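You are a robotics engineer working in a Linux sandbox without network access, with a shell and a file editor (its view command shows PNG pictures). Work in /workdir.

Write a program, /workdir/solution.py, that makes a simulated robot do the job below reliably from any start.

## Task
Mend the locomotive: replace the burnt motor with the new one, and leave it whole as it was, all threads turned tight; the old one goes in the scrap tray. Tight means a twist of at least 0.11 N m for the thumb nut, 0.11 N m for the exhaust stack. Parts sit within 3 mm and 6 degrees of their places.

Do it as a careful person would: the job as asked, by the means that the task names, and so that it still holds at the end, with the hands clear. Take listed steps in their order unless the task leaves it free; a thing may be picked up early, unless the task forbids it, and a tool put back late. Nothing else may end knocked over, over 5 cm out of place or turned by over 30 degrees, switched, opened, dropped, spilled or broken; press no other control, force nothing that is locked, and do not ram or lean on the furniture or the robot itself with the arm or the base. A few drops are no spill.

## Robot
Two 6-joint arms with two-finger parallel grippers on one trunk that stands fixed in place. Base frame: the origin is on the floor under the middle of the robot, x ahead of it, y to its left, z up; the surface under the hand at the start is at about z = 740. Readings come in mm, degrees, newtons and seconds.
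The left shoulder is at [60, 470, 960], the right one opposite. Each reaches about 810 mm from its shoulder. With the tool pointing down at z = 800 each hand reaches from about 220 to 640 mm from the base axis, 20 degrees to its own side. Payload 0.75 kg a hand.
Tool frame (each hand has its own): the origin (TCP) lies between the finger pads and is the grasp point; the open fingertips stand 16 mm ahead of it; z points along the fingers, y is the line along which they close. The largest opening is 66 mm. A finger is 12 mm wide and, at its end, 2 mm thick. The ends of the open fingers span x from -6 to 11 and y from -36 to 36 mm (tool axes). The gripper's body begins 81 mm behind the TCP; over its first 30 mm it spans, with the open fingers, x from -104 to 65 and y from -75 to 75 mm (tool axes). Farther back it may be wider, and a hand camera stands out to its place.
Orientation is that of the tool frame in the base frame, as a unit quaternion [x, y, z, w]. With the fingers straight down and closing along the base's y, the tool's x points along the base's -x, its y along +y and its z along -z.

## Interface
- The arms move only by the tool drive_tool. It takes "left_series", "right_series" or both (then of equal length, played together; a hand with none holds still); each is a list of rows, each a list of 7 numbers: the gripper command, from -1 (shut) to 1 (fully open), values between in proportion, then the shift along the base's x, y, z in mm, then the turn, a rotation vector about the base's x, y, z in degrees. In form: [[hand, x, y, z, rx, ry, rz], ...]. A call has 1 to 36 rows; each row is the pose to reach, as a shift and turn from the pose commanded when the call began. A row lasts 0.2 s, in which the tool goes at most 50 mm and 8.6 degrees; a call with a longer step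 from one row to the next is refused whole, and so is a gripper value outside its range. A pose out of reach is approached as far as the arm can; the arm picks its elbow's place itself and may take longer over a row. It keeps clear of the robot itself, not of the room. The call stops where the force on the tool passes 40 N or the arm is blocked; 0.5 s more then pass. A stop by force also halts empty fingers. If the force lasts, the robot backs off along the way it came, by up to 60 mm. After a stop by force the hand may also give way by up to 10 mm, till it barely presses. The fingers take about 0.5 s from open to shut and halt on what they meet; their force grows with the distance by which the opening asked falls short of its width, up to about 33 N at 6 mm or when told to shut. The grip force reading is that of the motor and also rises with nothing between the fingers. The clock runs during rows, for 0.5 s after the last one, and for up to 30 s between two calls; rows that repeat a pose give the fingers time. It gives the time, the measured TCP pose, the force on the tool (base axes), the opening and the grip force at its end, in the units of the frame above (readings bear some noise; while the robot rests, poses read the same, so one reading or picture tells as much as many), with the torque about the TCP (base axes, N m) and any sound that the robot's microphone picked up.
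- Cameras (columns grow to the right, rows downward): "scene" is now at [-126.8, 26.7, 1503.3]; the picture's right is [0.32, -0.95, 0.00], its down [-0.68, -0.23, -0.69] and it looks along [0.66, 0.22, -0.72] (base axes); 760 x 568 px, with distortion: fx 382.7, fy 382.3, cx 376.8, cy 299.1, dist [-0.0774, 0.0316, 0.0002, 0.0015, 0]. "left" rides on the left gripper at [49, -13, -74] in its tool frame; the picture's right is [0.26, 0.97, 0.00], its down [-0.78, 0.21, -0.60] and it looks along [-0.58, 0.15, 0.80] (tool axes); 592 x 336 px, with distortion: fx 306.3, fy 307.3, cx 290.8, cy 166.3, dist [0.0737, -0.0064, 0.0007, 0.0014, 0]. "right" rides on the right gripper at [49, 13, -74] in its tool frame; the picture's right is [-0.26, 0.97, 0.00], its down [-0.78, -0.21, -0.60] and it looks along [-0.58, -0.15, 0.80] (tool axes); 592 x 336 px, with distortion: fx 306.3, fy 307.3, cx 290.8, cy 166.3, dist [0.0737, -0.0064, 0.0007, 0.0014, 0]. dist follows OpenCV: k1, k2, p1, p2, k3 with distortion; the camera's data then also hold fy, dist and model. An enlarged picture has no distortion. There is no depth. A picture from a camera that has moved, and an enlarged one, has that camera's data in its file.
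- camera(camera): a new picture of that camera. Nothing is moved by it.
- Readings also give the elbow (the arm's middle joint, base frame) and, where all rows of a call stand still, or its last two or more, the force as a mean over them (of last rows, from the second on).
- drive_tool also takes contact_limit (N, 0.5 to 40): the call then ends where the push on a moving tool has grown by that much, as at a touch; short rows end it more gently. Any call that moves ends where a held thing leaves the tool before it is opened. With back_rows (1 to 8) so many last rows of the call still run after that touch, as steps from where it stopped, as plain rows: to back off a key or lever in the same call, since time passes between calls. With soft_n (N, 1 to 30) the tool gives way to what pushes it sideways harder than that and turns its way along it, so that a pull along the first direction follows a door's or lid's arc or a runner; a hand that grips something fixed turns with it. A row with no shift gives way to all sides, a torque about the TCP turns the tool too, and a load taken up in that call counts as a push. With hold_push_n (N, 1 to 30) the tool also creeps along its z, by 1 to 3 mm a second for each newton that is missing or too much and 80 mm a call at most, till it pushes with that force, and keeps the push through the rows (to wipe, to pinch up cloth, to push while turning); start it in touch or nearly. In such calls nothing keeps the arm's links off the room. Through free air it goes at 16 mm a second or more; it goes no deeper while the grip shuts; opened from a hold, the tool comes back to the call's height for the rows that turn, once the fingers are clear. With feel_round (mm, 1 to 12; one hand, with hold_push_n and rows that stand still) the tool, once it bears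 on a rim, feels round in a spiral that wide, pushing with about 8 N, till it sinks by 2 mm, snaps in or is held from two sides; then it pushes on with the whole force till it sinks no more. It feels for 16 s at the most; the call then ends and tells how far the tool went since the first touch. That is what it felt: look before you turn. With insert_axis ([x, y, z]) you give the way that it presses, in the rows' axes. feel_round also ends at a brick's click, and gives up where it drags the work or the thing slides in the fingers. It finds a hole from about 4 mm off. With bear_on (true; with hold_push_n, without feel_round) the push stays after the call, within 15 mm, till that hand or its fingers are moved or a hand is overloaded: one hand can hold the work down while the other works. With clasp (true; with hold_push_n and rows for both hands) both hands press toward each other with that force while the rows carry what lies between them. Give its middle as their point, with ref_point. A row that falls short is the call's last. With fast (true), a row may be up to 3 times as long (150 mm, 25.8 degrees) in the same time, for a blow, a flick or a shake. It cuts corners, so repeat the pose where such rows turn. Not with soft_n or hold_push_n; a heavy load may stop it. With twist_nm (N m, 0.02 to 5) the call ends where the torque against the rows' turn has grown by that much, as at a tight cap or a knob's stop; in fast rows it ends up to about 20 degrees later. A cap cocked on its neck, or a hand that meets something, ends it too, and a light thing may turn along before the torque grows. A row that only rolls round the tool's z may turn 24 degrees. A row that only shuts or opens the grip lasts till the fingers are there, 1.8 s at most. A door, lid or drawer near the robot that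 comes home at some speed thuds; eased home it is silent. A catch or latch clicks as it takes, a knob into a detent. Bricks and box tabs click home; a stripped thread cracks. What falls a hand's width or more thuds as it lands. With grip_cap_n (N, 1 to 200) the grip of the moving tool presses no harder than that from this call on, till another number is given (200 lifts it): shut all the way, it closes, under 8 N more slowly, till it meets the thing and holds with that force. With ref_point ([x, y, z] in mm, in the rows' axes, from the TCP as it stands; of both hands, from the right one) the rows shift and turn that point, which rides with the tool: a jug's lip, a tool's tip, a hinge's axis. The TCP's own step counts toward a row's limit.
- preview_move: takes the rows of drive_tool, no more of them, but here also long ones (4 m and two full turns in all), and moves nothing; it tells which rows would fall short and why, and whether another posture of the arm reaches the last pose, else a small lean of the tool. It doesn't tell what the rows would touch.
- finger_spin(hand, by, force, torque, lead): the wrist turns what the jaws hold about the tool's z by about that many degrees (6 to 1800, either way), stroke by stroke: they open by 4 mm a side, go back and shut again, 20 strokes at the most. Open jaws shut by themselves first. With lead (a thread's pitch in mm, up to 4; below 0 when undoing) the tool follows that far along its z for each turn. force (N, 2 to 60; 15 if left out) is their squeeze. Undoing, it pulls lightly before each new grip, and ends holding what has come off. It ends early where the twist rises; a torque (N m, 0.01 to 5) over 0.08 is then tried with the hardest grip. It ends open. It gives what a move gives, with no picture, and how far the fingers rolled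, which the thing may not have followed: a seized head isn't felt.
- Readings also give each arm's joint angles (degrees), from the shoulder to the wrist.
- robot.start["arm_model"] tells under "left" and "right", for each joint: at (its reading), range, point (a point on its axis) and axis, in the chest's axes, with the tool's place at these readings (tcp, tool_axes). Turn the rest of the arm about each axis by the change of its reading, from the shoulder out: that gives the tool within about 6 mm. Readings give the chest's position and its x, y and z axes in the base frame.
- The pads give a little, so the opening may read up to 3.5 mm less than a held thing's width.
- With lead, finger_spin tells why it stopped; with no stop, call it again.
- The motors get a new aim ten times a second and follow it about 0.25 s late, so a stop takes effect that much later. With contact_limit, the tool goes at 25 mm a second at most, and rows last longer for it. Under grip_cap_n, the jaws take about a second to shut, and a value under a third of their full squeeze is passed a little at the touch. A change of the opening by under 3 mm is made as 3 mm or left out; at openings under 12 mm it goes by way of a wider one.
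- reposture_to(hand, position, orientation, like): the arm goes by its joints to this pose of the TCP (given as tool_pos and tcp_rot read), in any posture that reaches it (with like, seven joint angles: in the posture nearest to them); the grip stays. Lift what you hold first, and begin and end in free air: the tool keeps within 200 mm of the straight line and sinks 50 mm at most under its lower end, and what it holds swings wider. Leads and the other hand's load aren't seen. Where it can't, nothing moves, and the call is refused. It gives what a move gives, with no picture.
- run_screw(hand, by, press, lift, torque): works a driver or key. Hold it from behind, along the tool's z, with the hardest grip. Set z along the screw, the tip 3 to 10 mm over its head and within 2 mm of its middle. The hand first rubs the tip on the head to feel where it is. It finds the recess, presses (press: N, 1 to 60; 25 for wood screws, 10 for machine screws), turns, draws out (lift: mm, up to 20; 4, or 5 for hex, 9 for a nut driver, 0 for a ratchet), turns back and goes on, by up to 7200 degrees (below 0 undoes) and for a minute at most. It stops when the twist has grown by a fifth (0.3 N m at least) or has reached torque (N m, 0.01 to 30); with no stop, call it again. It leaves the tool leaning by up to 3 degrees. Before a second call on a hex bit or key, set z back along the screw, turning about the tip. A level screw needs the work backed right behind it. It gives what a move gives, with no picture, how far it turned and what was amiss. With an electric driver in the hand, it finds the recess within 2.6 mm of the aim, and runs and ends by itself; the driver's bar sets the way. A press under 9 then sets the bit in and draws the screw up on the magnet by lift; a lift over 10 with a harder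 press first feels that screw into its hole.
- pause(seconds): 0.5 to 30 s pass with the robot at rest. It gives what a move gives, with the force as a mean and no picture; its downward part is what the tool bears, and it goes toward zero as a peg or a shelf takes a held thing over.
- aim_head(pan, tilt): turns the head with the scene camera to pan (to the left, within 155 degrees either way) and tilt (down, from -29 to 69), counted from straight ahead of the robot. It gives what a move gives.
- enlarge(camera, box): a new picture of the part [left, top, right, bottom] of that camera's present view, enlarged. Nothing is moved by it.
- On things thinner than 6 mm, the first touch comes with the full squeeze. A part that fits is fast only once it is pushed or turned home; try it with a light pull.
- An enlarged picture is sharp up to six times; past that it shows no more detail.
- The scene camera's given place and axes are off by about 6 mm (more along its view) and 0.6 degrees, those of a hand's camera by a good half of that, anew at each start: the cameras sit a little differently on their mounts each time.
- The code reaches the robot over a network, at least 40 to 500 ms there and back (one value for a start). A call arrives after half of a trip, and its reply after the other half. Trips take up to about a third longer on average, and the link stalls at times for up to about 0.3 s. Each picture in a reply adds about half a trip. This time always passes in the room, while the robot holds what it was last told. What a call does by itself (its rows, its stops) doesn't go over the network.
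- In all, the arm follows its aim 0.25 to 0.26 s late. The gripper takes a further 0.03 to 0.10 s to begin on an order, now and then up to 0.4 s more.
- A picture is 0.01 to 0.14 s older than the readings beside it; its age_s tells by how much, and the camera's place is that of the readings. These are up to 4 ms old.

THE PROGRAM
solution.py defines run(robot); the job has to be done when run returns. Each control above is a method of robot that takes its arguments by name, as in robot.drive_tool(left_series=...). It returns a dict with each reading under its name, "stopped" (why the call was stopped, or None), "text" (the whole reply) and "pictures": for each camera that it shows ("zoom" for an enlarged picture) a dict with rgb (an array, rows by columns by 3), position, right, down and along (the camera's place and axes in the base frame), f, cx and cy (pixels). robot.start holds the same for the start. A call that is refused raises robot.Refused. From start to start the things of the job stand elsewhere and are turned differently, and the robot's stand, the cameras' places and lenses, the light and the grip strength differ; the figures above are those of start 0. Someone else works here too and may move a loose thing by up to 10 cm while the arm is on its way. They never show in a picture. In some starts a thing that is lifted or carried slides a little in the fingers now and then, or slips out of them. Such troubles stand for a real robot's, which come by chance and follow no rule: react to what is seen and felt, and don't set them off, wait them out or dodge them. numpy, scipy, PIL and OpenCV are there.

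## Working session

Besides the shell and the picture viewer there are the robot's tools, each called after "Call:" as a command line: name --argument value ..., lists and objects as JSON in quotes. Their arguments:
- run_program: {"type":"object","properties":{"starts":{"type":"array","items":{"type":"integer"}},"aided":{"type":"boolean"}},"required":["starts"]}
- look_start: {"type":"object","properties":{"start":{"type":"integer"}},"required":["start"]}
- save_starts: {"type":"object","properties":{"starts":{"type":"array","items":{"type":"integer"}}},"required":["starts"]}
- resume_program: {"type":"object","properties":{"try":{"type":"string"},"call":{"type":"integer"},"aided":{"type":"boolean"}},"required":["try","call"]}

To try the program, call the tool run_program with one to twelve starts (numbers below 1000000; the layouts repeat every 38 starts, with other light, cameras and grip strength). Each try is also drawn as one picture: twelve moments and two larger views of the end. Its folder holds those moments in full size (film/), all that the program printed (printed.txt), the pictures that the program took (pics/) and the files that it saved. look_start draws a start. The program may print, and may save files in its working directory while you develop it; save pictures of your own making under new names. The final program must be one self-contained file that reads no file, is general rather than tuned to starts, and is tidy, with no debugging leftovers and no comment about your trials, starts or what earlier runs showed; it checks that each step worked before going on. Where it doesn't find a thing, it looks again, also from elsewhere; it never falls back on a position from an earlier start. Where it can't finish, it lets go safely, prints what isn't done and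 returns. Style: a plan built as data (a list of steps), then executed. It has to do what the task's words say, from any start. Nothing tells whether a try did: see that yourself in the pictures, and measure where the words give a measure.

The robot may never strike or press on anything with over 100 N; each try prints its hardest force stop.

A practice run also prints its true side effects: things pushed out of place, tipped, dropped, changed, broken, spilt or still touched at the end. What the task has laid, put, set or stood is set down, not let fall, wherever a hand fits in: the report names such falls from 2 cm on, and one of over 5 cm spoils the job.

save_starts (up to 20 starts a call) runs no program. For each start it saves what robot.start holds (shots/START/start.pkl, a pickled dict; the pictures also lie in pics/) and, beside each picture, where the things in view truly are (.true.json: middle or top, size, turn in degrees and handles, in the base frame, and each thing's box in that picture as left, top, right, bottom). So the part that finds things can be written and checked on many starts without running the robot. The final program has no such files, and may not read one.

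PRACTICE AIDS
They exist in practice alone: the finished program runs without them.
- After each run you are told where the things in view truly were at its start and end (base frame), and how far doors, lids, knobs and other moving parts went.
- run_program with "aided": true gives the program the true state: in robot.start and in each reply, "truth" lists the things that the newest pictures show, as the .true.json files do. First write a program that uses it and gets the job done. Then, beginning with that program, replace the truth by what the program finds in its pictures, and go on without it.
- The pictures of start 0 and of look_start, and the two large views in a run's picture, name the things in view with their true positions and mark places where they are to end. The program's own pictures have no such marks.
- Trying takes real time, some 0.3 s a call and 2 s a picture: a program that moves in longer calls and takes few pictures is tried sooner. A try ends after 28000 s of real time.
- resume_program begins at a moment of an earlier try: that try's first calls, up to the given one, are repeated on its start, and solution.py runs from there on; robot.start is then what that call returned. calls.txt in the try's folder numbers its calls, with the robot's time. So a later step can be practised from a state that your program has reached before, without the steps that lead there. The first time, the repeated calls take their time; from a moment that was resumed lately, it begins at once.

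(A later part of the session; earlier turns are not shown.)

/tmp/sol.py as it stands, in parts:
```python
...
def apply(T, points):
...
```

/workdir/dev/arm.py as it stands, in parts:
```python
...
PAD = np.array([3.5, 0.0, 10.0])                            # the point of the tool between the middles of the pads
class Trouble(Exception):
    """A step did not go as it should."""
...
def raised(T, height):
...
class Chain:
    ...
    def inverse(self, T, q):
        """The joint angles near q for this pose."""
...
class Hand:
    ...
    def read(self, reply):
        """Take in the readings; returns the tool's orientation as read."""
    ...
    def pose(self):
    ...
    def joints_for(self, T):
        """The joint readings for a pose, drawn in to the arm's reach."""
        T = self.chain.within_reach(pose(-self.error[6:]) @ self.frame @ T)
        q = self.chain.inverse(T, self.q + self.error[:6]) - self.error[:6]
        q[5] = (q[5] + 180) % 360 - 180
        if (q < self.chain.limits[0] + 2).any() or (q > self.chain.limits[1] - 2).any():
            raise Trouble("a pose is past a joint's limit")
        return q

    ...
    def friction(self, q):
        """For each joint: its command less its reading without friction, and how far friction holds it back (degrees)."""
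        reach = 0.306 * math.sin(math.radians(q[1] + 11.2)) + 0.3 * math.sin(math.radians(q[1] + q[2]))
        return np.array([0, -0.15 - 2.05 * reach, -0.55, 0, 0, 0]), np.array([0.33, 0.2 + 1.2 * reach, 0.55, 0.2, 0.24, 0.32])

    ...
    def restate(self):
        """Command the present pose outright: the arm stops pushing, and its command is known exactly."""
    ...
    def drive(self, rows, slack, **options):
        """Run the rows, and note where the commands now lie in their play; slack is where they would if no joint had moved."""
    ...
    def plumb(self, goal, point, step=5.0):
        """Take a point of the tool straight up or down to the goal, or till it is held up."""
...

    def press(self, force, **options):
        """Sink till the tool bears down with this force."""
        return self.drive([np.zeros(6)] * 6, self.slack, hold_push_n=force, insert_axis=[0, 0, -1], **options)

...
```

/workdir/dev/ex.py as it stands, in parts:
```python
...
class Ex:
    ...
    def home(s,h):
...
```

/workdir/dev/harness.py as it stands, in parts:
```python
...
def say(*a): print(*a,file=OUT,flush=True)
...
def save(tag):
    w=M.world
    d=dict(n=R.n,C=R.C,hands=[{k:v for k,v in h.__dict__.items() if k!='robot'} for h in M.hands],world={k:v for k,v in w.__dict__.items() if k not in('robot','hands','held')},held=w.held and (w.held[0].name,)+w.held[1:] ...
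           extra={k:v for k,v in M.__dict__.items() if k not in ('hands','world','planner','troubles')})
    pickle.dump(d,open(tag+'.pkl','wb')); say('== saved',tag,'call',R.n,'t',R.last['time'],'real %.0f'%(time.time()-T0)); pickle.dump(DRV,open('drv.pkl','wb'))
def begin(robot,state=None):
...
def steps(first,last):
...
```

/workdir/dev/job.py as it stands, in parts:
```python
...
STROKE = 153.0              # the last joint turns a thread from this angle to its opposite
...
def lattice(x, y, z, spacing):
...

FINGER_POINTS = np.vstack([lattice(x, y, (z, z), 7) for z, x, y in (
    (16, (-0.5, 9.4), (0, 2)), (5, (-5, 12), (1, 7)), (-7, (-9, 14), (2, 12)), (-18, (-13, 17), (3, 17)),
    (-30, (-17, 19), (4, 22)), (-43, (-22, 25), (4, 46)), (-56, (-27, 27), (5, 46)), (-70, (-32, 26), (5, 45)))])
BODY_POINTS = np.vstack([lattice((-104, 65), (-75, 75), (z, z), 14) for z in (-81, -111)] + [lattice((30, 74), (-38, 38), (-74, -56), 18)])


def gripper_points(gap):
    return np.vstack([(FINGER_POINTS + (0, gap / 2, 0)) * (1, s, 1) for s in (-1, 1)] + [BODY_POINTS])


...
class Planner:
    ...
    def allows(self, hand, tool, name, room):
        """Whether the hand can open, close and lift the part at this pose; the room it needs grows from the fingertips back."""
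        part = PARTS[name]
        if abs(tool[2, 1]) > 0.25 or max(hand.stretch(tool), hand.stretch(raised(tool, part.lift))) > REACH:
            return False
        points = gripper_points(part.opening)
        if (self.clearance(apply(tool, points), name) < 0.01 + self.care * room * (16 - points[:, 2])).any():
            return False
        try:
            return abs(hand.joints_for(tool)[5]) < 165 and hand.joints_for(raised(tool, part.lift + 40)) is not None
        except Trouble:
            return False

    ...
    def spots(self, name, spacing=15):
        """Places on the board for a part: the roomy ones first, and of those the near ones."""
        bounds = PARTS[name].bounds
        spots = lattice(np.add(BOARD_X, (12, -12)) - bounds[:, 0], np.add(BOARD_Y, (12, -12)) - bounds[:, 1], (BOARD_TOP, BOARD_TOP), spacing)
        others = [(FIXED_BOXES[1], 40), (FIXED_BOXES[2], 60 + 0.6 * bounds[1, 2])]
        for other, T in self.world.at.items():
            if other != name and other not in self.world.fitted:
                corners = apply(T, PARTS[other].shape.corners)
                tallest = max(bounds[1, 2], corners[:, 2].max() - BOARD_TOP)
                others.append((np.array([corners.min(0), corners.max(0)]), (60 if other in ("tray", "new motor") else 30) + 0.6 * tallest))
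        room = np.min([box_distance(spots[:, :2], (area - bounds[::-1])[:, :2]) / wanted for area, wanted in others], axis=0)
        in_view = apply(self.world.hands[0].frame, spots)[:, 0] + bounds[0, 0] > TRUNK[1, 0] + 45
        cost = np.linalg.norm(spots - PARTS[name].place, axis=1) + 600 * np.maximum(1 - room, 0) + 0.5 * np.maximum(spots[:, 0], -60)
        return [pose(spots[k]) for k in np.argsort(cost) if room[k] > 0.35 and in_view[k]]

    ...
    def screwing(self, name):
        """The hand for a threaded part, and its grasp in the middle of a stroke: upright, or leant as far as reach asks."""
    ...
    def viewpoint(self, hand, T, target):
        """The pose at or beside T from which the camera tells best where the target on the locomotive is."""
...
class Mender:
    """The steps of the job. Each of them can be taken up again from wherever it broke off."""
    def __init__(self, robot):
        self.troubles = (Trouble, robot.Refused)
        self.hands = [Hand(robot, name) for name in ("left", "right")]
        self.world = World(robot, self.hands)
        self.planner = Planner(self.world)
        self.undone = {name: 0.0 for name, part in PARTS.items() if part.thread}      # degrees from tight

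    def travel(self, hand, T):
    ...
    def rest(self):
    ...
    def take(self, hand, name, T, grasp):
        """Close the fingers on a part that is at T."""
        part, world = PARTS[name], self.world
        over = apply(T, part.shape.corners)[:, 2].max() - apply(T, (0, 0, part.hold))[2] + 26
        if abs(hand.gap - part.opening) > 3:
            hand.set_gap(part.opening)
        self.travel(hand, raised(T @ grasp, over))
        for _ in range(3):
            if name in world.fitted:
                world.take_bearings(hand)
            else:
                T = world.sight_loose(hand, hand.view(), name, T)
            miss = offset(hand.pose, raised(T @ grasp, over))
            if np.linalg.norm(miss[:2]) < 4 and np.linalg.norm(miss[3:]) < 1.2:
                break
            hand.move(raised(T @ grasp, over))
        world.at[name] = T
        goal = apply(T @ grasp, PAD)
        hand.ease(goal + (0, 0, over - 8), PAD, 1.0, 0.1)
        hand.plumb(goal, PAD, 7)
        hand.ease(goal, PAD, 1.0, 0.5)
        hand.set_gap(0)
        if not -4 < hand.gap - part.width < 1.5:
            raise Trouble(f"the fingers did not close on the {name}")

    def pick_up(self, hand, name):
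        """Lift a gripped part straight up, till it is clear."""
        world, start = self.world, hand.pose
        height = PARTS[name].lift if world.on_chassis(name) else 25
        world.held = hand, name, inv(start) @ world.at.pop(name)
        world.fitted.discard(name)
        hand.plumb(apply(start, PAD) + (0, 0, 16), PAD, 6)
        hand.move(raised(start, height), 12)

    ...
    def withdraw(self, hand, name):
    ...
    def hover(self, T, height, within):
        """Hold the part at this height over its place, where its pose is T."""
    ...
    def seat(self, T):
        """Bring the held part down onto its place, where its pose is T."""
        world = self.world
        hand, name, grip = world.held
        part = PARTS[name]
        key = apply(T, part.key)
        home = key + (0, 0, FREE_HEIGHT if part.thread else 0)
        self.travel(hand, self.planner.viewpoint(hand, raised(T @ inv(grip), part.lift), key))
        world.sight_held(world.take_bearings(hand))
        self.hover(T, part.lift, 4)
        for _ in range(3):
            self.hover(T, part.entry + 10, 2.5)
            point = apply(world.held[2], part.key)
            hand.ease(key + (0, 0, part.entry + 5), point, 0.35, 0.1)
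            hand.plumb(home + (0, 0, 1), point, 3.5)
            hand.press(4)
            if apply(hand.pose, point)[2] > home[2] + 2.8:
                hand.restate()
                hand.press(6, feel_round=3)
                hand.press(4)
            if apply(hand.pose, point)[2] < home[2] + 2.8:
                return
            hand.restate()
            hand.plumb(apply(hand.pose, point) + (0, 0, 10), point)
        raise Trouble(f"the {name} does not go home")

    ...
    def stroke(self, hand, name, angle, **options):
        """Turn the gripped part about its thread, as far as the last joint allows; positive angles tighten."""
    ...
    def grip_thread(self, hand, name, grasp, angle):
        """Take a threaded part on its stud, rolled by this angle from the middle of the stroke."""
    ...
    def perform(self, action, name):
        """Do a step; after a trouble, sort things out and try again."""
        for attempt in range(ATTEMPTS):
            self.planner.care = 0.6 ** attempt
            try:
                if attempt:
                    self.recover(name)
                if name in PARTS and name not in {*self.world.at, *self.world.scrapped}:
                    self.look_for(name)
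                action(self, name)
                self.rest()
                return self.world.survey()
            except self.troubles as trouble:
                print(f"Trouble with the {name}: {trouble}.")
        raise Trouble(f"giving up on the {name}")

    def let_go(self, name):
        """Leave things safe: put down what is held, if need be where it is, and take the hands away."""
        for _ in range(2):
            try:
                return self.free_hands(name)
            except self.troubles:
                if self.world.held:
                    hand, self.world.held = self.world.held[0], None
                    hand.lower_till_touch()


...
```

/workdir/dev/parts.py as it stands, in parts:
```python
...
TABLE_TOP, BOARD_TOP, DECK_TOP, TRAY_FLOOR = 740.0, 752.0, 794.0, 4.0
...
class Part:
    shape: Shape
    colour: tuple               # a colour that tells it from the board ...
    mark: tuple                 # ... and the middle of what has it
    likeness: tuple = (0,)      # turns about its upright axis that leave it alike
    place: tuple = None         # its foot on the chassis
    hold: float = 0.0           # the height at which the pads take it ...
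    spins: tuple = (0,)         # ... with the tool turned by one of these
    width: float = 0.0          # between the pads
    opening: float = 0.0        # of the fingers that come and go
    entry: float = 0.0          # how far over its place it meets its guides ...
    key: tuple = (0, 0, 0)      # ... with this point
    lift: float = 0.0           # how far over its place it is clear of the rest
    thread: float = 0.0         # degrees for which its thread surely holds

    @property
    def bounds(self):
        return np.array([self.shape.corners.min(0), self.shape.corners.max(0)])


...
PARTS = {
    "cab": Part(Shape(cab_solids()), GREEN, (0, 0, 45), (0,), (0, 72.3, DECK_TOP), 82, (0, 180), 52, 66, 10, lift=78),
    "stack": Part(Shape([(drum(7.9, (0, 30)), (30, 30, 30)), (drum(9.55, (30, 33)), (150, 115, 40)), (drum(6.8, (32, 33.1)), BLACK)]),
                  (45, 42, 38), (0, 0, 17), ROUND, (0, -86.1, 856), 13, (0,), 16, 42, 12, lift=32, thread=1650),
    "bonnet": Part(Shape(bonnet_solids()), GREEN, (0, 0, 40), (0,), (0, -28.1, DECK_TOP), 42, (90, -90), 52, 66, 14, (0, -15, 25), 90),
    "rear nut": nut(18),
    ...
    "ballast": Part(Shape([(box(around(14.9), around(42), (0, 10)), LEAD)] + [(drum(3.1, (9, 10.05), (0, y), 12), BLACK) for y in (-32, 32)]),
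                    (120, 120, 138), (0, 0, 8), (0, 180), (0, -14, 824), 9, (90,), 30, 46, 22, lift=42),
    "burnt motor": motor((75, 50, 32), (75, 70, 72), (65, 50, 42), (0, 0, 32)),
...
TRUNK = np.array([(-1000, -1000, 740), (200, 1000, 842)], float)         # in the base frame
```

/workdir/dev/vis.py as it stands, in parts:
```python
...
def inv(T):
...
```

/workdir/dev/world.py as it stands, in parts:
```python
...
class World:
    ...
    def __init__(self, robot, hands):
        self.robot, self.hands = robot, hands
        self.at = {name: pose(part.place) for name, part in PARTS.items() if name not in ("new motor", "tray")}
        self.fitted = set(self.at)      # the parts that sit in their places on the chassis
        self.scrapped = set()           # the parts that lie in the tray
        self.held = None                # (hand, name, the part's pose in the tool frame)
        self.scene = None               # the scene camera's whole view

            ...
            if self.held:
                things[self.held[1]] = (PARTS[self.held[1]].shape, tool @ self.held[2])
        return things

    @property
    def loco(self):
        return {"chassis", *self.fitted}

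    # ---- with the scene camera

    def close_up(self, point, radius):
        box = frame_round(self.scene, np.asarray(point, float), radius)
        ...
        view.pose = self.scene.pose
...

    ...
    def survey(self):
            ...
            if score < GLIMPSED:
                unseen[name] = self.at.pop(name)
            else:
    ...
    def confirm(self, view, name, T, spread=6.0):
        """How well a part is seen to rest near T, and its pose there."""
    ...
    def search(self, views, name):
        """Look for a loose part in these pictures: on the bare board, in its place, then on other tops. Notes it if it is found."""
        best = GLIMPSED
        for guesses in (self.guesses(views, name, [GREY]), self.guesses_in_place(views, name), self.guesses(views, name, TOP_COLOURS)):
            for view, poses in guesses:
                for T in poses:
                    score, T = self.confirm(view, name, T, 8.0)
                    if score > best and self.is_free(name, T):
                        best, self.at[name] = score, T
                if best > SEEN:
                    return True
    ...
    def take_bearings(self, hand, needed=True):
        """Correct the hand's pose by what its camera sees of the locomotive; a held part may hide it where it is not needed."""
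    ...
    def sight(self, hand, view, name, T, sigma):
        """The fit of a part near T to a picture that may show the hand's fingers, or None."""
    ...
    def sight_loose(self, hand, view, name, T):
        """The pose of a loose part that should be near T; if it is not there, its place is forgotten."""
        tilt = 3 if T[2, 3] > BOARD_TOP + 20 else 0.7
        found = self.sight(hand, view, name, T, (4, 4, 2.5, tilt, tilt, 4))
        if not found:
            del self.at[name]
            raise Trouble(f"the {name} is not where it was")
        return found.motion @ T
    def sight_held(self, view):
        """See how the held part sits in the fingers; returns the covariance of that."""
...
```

```bash
cd /workdir/dev; for m in arm world job parts; do cp $m.py ${m}_v4.py; done; python - <<'E'
import re
def sub(f,a,b,n=1):
    s=open(f).read(); assert s.count(a)>=1,(f,a); assert n!=1 or s.count(a)==1,(f,a,s.count(a)); open(f,'w').write(s.replace(a,b))
# arm
sub('arm.py','''        q = self.chain.inverse(T, self.q + self.error[:6]) - self.error[:6]
        q[5] = (q[5] + 180) % 360 - 180
''','''        q = self.chain.inverse(T, self.q + self.error[:6])
        if math.cos(math.radians(q[3])) < 0:        # the wrist has come out turned over
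            q = self.chain.inverse(T, q * (1, 1, 1, 1, -1, 1) + (0, 0, 0, 180, 0, 180))
        q = (q - self.error[:6] + 180) % 360 - 180
''')
sub('arm.py','np.array([0.33, 0.2 + 1.2 * reach, 0.55, 0.2, 0.24, 0.32])','np.array([0.29, 0.2 + 1.2 * reach, 0.52, 0.18, 0.22, 0.32])')
sub('arm.py','''    def press(self, force, **options):
        """Sink till the tool bears down with this force."""
        return self.drive([np.zeros(6)] * 6, self.slack, hold_push_n=force, insert_axis=[0, 0, -1], **options)''','''    def press(self, force):
        """Sink till the tool bears down with this force."""
        return self.drive([np.zeros(6)] * 6, self.slack, hold_push_n=force, insert_axis=[0, 0, -1])''')
# parts
sub('parts.py','''    thread: float = 0.0         # degrees for which its thread surely holds
''','''    thread: float = 0.0         # degrees for which its thread surely holds
    berth: tuple = (0, 0, 0)    # how far aside it comes down, till it is near its guides
''')
sub('parts.py','52, 66, 10, lift=78)','52, 66, 10, lift=78, berth=(0, 5, 0))')
# job
sub('job.py','''FINGER_POINTS = np.vstack([lattice(x, y, (z, z), 7) for z, x, y in (
    (16, (-0.5, 9.4), (0, 2)), (5, (-5, 12), (1, 7)), (-7, (-9, 14), (2, 12)), (-18, (-13, 17), (3, 17)),
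    (-30, (-17, 19), (4, 22)), (-43, (-22, 25), (4, 46)), (-56, (-27, 27), (5, 46)), (-70, (-32, 26), (5, 45)))])
''','''FINGER_POINTS = np.vstack([lattice((np.interp(z, (-70, 16), (-32, -0.5)), np.interp(z, (-70, -43, -30, 16), (27, 25, 19, 9.4))),
                                   (np.interp(z, (-30, 16), (4, 0)), np.interp(z, (-43, -30, 16), (46, 22, 2))), (z, z), 7)
                           for z in (16, 10, 4, -2, -8, -14, -20, -26, -32, -38, -44, -56, -70)])
''')
sub('job.py','''def gripper_points(gap):
    return np.vstack([(FINGER_POINTS + (0, gap / 2, 0)) * (1, s, 1) for s in (-1, 1)] + [BODY_POINTS])''','''def gripper_points(*gaps):
    return np.vstack([(FINGER_POINTS + (0, gap / 2, 0)) * (1, s, 1) for s in (-1, 1) for gap in gaps] + [BODY_POINTS])''')
sub('job.py','points = gripper_points(part.opening)','points = gripper_points(part.opening, part.width - 2)')
sub('job.py','''        in_view = apply(self.world.hands[0].frame, spots)[:, 0] + bounds[0, 0] > TRUNK[1, 0] + 45
        cost = np.linalg.norm(spots - PARTS[name].place, axis=1) + 600 * np.maximum(1 - room, 0) + 0.5 * np.maximum(spots[:, 0], -60)
        return [pose(spots[k]) for k in np.argsort(cost) if room[k] > 0.35 and in_view[k]]''','''        from_trunk = apply(self.world.hands[0].frame, spots)[:, 0] + bounds[0, 0] - TRUNK[1, 0]
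        cost = np.linalg.norm(spots - PARTS[name].place, axis=1) + 0.5 * np.maximum(spots[:, 0], -60)
        cost += 600 * np.maximum(1 - room, 0) + 25 * np.maximum(45 - from_trunk, 0)
        poses = [pose(spots[k]) for k in np.argsort(cost) if room[k] > 0.25 and from_trunk[k] > 20]
        if not poses:
            raise Trouble(f"there is no room for the {name}")
        return poses''')
sub('job.py','''        self.travel(hand, self.planner.viewpoint(hand, raised(T @ inv(grip), part.lift), key))
        world.sight_held(world.take_bearings(hand))
        self.hover(T, part.lift, 4)
        for _ in range(3):
            self.hover(T, part.entry + 10, 2.5)
''','''        beside = pose(part.berth) @ T
        self.travel(hand, self.planner.viewpoint(hand, raised(beside @ inv(grip), part.lift), key))
        world.sight_held(world.take_bearings(hand))
        self.hover(beside, part.lift, 4)
        for _ in range(6):
            self.hover(beside, part.entry + 10, 2.5)
''')
sub('job.py','''            if apply(hand.pose, point)[2] > home[2] + 2.8:
                hand.restate()
                hand.press(6, feel_round=3)
                hand.press(4)
            if apply(hand.pose, point)[2] < home[2] + 2.8:
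                return
            hand.restate()
            hand.plumb(apply(hand.pose, point) + (0, 0, 10), point)
''','''            miss = apply(hand.pose, point) - home
            if miss[2] < 2.8 and np.linalg.norm(miss[:2]) < 4:
                return
            hand.restate()
            hand.plumb(key + (*miss[:2], part.entry + 8), point)
''')
sub('job.py',"world.held = hand, name, inv(start) @ world.at.pop(name)","world.held = hand, name, inv(start) @ world.forget(name)")
sub('job.py','''        world.at[name] = T
        goal = apply(T @ grasp, PAD)
''','''        world.at[name] = T
        goal = apply(T @ grasp, PAD)
''')
# world
sub('world.py','''        self.held = None                # (hand''','''        self.last_seen = {}             # where the parts were whose places are not known
        self.held = None                # (hand''')
sub('world.py','''    # ---- with the scene camera
''','''    def forget(self, name):
        self.last_seen[name] = self.at.pop(name)
        return self.last_seen[name]

    # ---- with the scene camera
''')
sub('world.py','unseen[name] = self.at.pop(name)','unseen[name] = self.forget(name)')
sub('world.py','''        """Look for a loose part in these pictures: on the bare board, in its place, then on other tops. Notes it if it is found."""
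''','''        """Look for a loose part in these pictures: on the bare board, in its place, then on other tops. Notes it if it is found.

        One whose ends look much alike is rather taken to point the way it did.
        """
''')
sub('world.py','''                    score, T = self.confirm(view, name, T, 8.0)
''','''                    score, T = self.confirm(view, name, T, 8.0)
                    if len(PARTS[name].likeness) == 1 and T[:2, 0] @ self.last_seen[name][:2, 0] < 0:
                        score *= 0.7
''')
sub('world.py','''        """The pose of a loose part that should be near T; if it is not there, its place is forgotten."""
        tilt = 3 if T[2, 3] > BOARD_TOP + 20 else 0.7
        found = self.sight(hand, view, name, T, (4, 4, 2.5, tilt, tilt, 4))
        if not found:
            del self.at[name]
''','''        """The pose of a loose part that should be near T; if it is not there, its place is forgotten."""
        tilt = 3 if T[2, 3] > BOARD_TOP + 20 else 0.7
        found, farther = (self.sight(hand, view, name, T, (spread, spread, 2.5, tilt, tilt, turn)) for spread, turn in ((4, 4), (14, 10)))
        if not found or (farther and farther.score > found.score + 0.1 and np.linalg.norm((farther.x - found.x)[:2]) > 3):
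            self.forget(name)
''')
E
grep -n "farther" world.py; (time python t_plan.py 0 1 2 3 4 5 8 9) > /tmp/p1.txt 2>&1 & (time python t_plan.py 6 7 10 11 12 13 14 15 16 17 18 19) > /tmp/p2.txt 2>&1; wait; cat /tmp/p1.txt /tmp/p2.txt
```

```text
284:        found, farther = (self.sight(hand, view, name, T, (spread, spread, 2.5, tilt, tilt, turn)) for spread, turn in ((4, 4), (14, 10)))
285:        if not found or (farther and farther.score > found.score + 0.1 and np.linalg.norm((farther.x - found.x)[:2]) > 3):
0 [435. 105.] 13s ca l+0(37,27)@-136,236 | st l~3.0@-138,-89 | bo l+0(136,142)@-136,44 | re l~1.0@-138,-164 | fr l~1.0@-94,-134 | ba l+0(-44,-79)@78,281 | bu VIA l+26(106,145)@-128,-237 r+0(-6,33) [9s] | ne l+0(-13,-14) | ba l+0(-79,-44) | bo l+0(142,136) | ca l+0(27,37)
1 [435.  55.] 5s ca l+0(42,34)@-136,251 | st r~1.0@-138,-89 | bo l+12(133,134)@-136,44 | re l~1.0@83,178 | fr l~4.0@-49,357 | ba l+0(138,-69)@78,251 | bu r+26(127,-45) | ne l+0(-10,-11) | ba l+0(-69,138) | bo l+12(134,133) | ca l+0(34,42)
2 [435. -95.] 7s ca r+18(-119,-121)@-136,-242 | st r~1.0@-138,-89 | bo r+0(-46,-29)@-136,44 | re r~1.0@-5,-178 | fr r~1.0@-94,-119 | ba r+0(-45,126)@93,-29 | bu r+0(-16,11) | ne l+42(70,117) [3s] | ba r+0(126,-45) | bo r+0(-29,-46) | ca r+18(-121,-119)
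3 [485. -45.] 5s ca l+26(-119,-98)@-122,281 | st r~1.0@-138,-89 | bo r+12(126,95)@-150,-265 | re r~9.0@-123,14 | fr r~1.0@-123,74 | ba r+12(127,-27)@-163,-14 | bu r+6(131,-68) | ne l+42(76,110) | ba r+12(-27,127) | bo r+12(95,126) | ca l+26(-98,-119)
4 [435. -45.] 58s ca l+18(-119,-108)@-122,281 | st r~1.0@-138,-89 | bo r+0(-43,-58)@-136,-280 | re r~1.0@-123,14 | fr r~1.0@-123,74 | ba r+0(-42,133)@-91,-148 | bu r+0(-12,17) | ne VIA l+90(124,-58)@95,194 VIA l-48(69,57)@95,237 l+26(-70,130) [52s] | ba r+0(-45,-42) | bo r+0(-58,-43) | ca l+18(-108,-119)
5 [385. -45.] 7s ca l+0(-126,-147)@66,266 | st r~1.0@-94,-209 | bo r+0(-39,-28)@-107,-29 | re r~1.0@-79,-283 | fr r~1.0@-79,-343 | ba r+0(-38,128)@-35,-192 | bu r+0(-8,19) | ne l+18(-106,140) | ba r+0(128,-38) | bo r+0(-28,-39) | ca l+0(-147,-126)
8 [385. -95.] 7s ca r+6(-122,-137)@-93,-212 | st r~1.0@-94,-358 | bo r+0(-42,-31)@-107,-29 | re r~1.0@-94,104 | fr r~1.0@38,-178 | ba r+0(-41,-49)@93,-14 | bu r+0(-11,12) | ne l+34(-14,129) [3s] | ba r+0(-49,-41) | bo r+0(-31,-42) | ca r+6(-137,-122)
9 [385.   5.] 7s ca l+0(50,27)@-93,340 | st r~1.0@-94,-209 | bo r+0(-35,-25)@-107,-29 | re l~1.0@83,268 | fr r~1.0@-79,-283 | ba r+0(-35,133)@-35,-192 | bu r+0(-5,25) | ne l+6(7,143) | ba r+0(133,-35) | bo r+0(-25,-35) | ca l+0(27,50)

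real	1m54.166s
user	1m29.989s
sys	0m0.318s
6 [435.   5.] 4s ca l+0(45,45)@-136,221 | st r~1.0@-138,-89 | bo r+12(133,103)@-136,-280 | re l~1.0@-123,14 | fr r~1.0@-108,-149 | ba r+12(135,151)@-120,88 | bu r+6(138,-60) | ne l+12(0,136) | ba l+12(-27,136) | bo r+12(103,133) | ca l+0(45,45)
7 [435. -95.] 7s ca r+18(-119,-121)@-136,-242 | st r~1.0@-138,-89 | bo r+0(-46,-29)@-136,44 | re r~1.0@-5,-178 | fr r~1.0@-94,-119 | ba r+0(-45,126)@93,-29 | bu r+0(-16,11) | ne l+42(70,117) [3s] | ba r+0(126,-45) | bo r+0(-29,-46) | ca r+18(-121,-119)
10 [385. -45.] 5s ca l+0(-126,-136)@-93,295 | st r~1.0@-94,-209 | bo r+0(-39,-28)@-107,-29 | re r~1.0@-79,-283 | fr r~1.0@-79,-343 | ba r+0(-38,128)@-35,-192 | bu r+0(-8,19) | ne l+18(-46,140) | ba r+0(128,-38) | bo r+0(-28,-39) | ca l+0(-136,-126)
11 [385.  55.] 4s ca l+0(46,39)@-93,221 | st r~1.0@-94,-209 | bo l+0(143,153)@-107,-29 | re l~1.0@-64,357 | fr l~1.0@-5,357 | ba l+0(-36,-60)@78,192 | bu r+12(142,-47) | ne l+0(-34,-7) | ba l+0(-60,-36) | bo l+0(153,143) | ca l+0(39,46)
12 [435.   5.] 6s ca l+0(46,37)@-136,281 | st r~1.0@-138,-89 | bo r+12(133,103)@-136,-280 | re l~1.0@-123,14 | fr r~1.0@-108,-149 | ba r+12(135,151)@-120,88 | bu r+6(138,-60) | ne l+12(24,136) | ba l+12(-27,136) | bo r+12(103,133) | ca l+0(37,46)
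13 [435.  55.] 5s ca l+0(42,9)@52,340 | st r~1.0@-138,-89 | bo l+12(133,134)@-136,44 | re l~1.0@-138,298 | fr l~4.0@-153,178 | ba l+0(138,-69)@-91,311 | bu r+26(127,-45) | ne l+0(3,-11) | ba l+0(-69,138) | bo l+12(134,133) | ca l+0(9,42)
14 [385. -95.] 9s ca r+6(-122,-137)@-93,-212 | st r~1.0@-94,-358 | bo r+0(-42,-31)@-107,-29 | re r~1.0@-94,104 | fr r~1.0@38,-178 | ba r+0(-41,-49)@93,-14 | bu r+0(-11,12) | ne l+34(11,129) [4s] | ba r+0(-49,-41) | bo r+0(-31,-42) | ca r+6(-137,-122)
15 [385. -45.] 5s ca l+0(-126,-136)@-93,295 | st r~1.0@-94,-209 | bo r+0(-39,-28)@-107,-29 | re r~1.0@-79,-283 | fr r~1.0@-79,-343 | ba r+0(-38,128)@-35,-192 | bu r+0(-8,19) | ne l+18(-43,140) | ba r+0(128,-38) | bo r+0(-28,-39) | ca l+0(-136,-126)
16 [385.  55.] 4s ca l+0(46,34)@-93,251 | st r~1.0@-94,-209 | bo l+0(143,153)@-107,-29 | re l~1.0@24,357 | fr l~1.0@-94,119 | ba l+0(-36,123)@78,148 | bu r+12(142,-47) | ne l+0(-5,-7) | ba l+0(-56,-36) | bo l+0(153,143) | ca l+0(34,46)
17 [435. 105.] 13s ca l+0(37,18)@-122,281 | st l~3.0@-138,-89 | bo l+0(136,142)@-136,44 | re l~1.0@-138,-164 | fr l~1.0@-94,-134 | ba l+0(-44,115)@78,148 | bu VIA l+26(106,145)@-128,-237 r+0(-6,33) [8s] | ne l+0(16,-14) | ba l+0(-64,-44) | bo l+0(142,136) | ca l+0(18,37)
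18 [435. -45.] 9s ca l+18(-119,-105)@-136,281 | st r~1.0@-138,-89 | bo r+0(-43,-58)@-136,-280 | re r~1.0@-123,14 | fr r~1.0@-123,74 | ba r+0(-42,133)@-91,-148 | bu r+0(-12,17) | ne l+26(-43,130) [3s] | ba r+0(-45,-42) | bo r+0(-58,-43) | ca l+18(-105,-119)
19 [385.  55.] 5s ca l+0(46,29)@-93,281 | st r~1.0@-94,-209 | bo l+0(143,153)@-107,-29 | re l~1.0@-94,119 | fr l~1.0@83,178 | ba l+0(-36,-46)@93,14 | bu r+12(142,-47) | ne l+0(18,-7) | ba l+0(-46,-36) | bo l+0(153,143) | ca l+0(29,46)

real	1m19.858s
user	1m4.474s
sys	0m0.295s
```

```bash
cd /workdir/dev; python - <<'E'
def sub(f,a,b,n=1):
    s=open(f).read(); assert s.count(a)>=1,(f,a); assert n!=1 or s.count(a)==1,(f,a,s.count(a)); open(f,'w').write(s.replace(a,b))
sub('parts.py','(120, 120, 138), (0, 0, 8), (0, 180), (0, -14, 824), 9, (90,), 30','(120, 120, 138), (0, 0, 8), (0,), (0, -14, 824), 9, (90, -90), 30')
sub('job.py','''        self.troubles = (Trouble, robot.Refused)
''','')
sub('job.py','''            except self.troubles as trouble:
                print(f"Trouble with the {name}: {trouble}.")''','''            except Exception as trouble:        # a refusal of the robot, or a fit that breaks down, is met in the same way
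                print(f"Trouble with the {name}: {trouble}.")''')
sub('job.py','''            except self.troubles:
                if self.world.held:''','''            except Exception as trouble:
                print(f"Trouble in letting go: {trouble}.")
                if self.world.held:''')
sub('harness.py',"('hands','world','planner','troubles')","('hands','world','planner')")
E
cat >> harness.py <<'E'
def breakaway(name):
    "undo a little, logging the torque; then tighten again"
    hand,grasp=M.planner.screwing(name); M.grip_thread(hand,name,grasp,STROKE-20); out=[]; r0=hand.rolled
    for a in [3]*8+[6]*6+[15]*8:
        M.stroke(hand,name,-a); out.append('%.0f:%.2f'%(r0-hand.rolled,-hand.torque))
    say('   BREAKAWAY',name,' '.join(out)); M.withdraw(hand,name); M.rest(); M.perform(Mender.screw_on,name)
E
cat > ../solution.py <<'E'
import sys; sys.path.insert(0,'/workdir/dev')
from harness import *
@guarded
def run(robot):
    J.ATTEMPTS=4; R,M=begin(robot); steps(0,12); breakaway('rear nut'); steps(12,14); breakaway('stack'); steps(14,15)
E
python t_plan.py 0 1 3 5 12 2>&1 | cut -c1-330
```

```text
0 [435. 105.] 7s ca l+0(37,27)@-136,236 | st l~3.0@-138,-89 | bo l+0(136,142)@-136,44 | re l~1.0@-138,-164 | fr l~1.0@-94,-134 | ba l+0(134,99)@78,281 | bu VIA l+26(106,145)@-128,-237 r+0(-6,33) [5s] | ne l+0(-13,-14) | ba l+0(99,134) | bo l+0(142,136) | ca l+0(27,37)
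1 [435.  55.] 3s ca l+0(42,34)@-136,251 | st r~1.0@-138,-89 | bo l+12(133,134)@-136,44 | re l~1.0@83,178 | fr l~4.0@-49,357 | ba l+0(138,109)@78,251 | bu r+26(127,-45) | ne l+0(-10,-11) | ba l+0(109,138) | bo l+12(134,133) | ca l+0(34,42)
3 [485. -45.] 3s ca l+26(-119,-98)@-122,281 | st r~1.0@-138,-89 | bo r+12(126,95)@-150,-265 | re r~9.0@-123,14 | fr r~1.0@-123,74 | ba r+12(127,135)@-163,-14 | bu r+6(131,-68) | ne l+42(76,110) | ba r+12(135,127) | bo r+12(95,126) | ca l+26(-98,-119)
5 [385. -45.] 3s ca l+0(-126,-147)@66,266 | st r~1.0@-94,-209 | bo r+0(-39,-28)@-107,-29 | re r~1.0@-79,-283 | fr r~1.0@-79,-343 | ba r+0(-38,-54)@-35,-222 | bu r+0(-8,19) | ne l+18(-106,140) | ba r+0(-54,-38) | bo r+0(-28,-39) | ca l+0(-147,-126)
12 [435.   5.] 3s ca l+0(46,37)@-136,281 | st r~1.0@-138,-89 | bo r+12(133,103)@-136,-280 | re l~1.0@-123,14 | fr r~1.0@-108,-149 | ba r+12(135,151)@-120,88 | bu r+6(138,-60) | ne l+12(24,136) | ba l+12(132,136) | bo r+12(103,133) | ca l+0(37,46)
```

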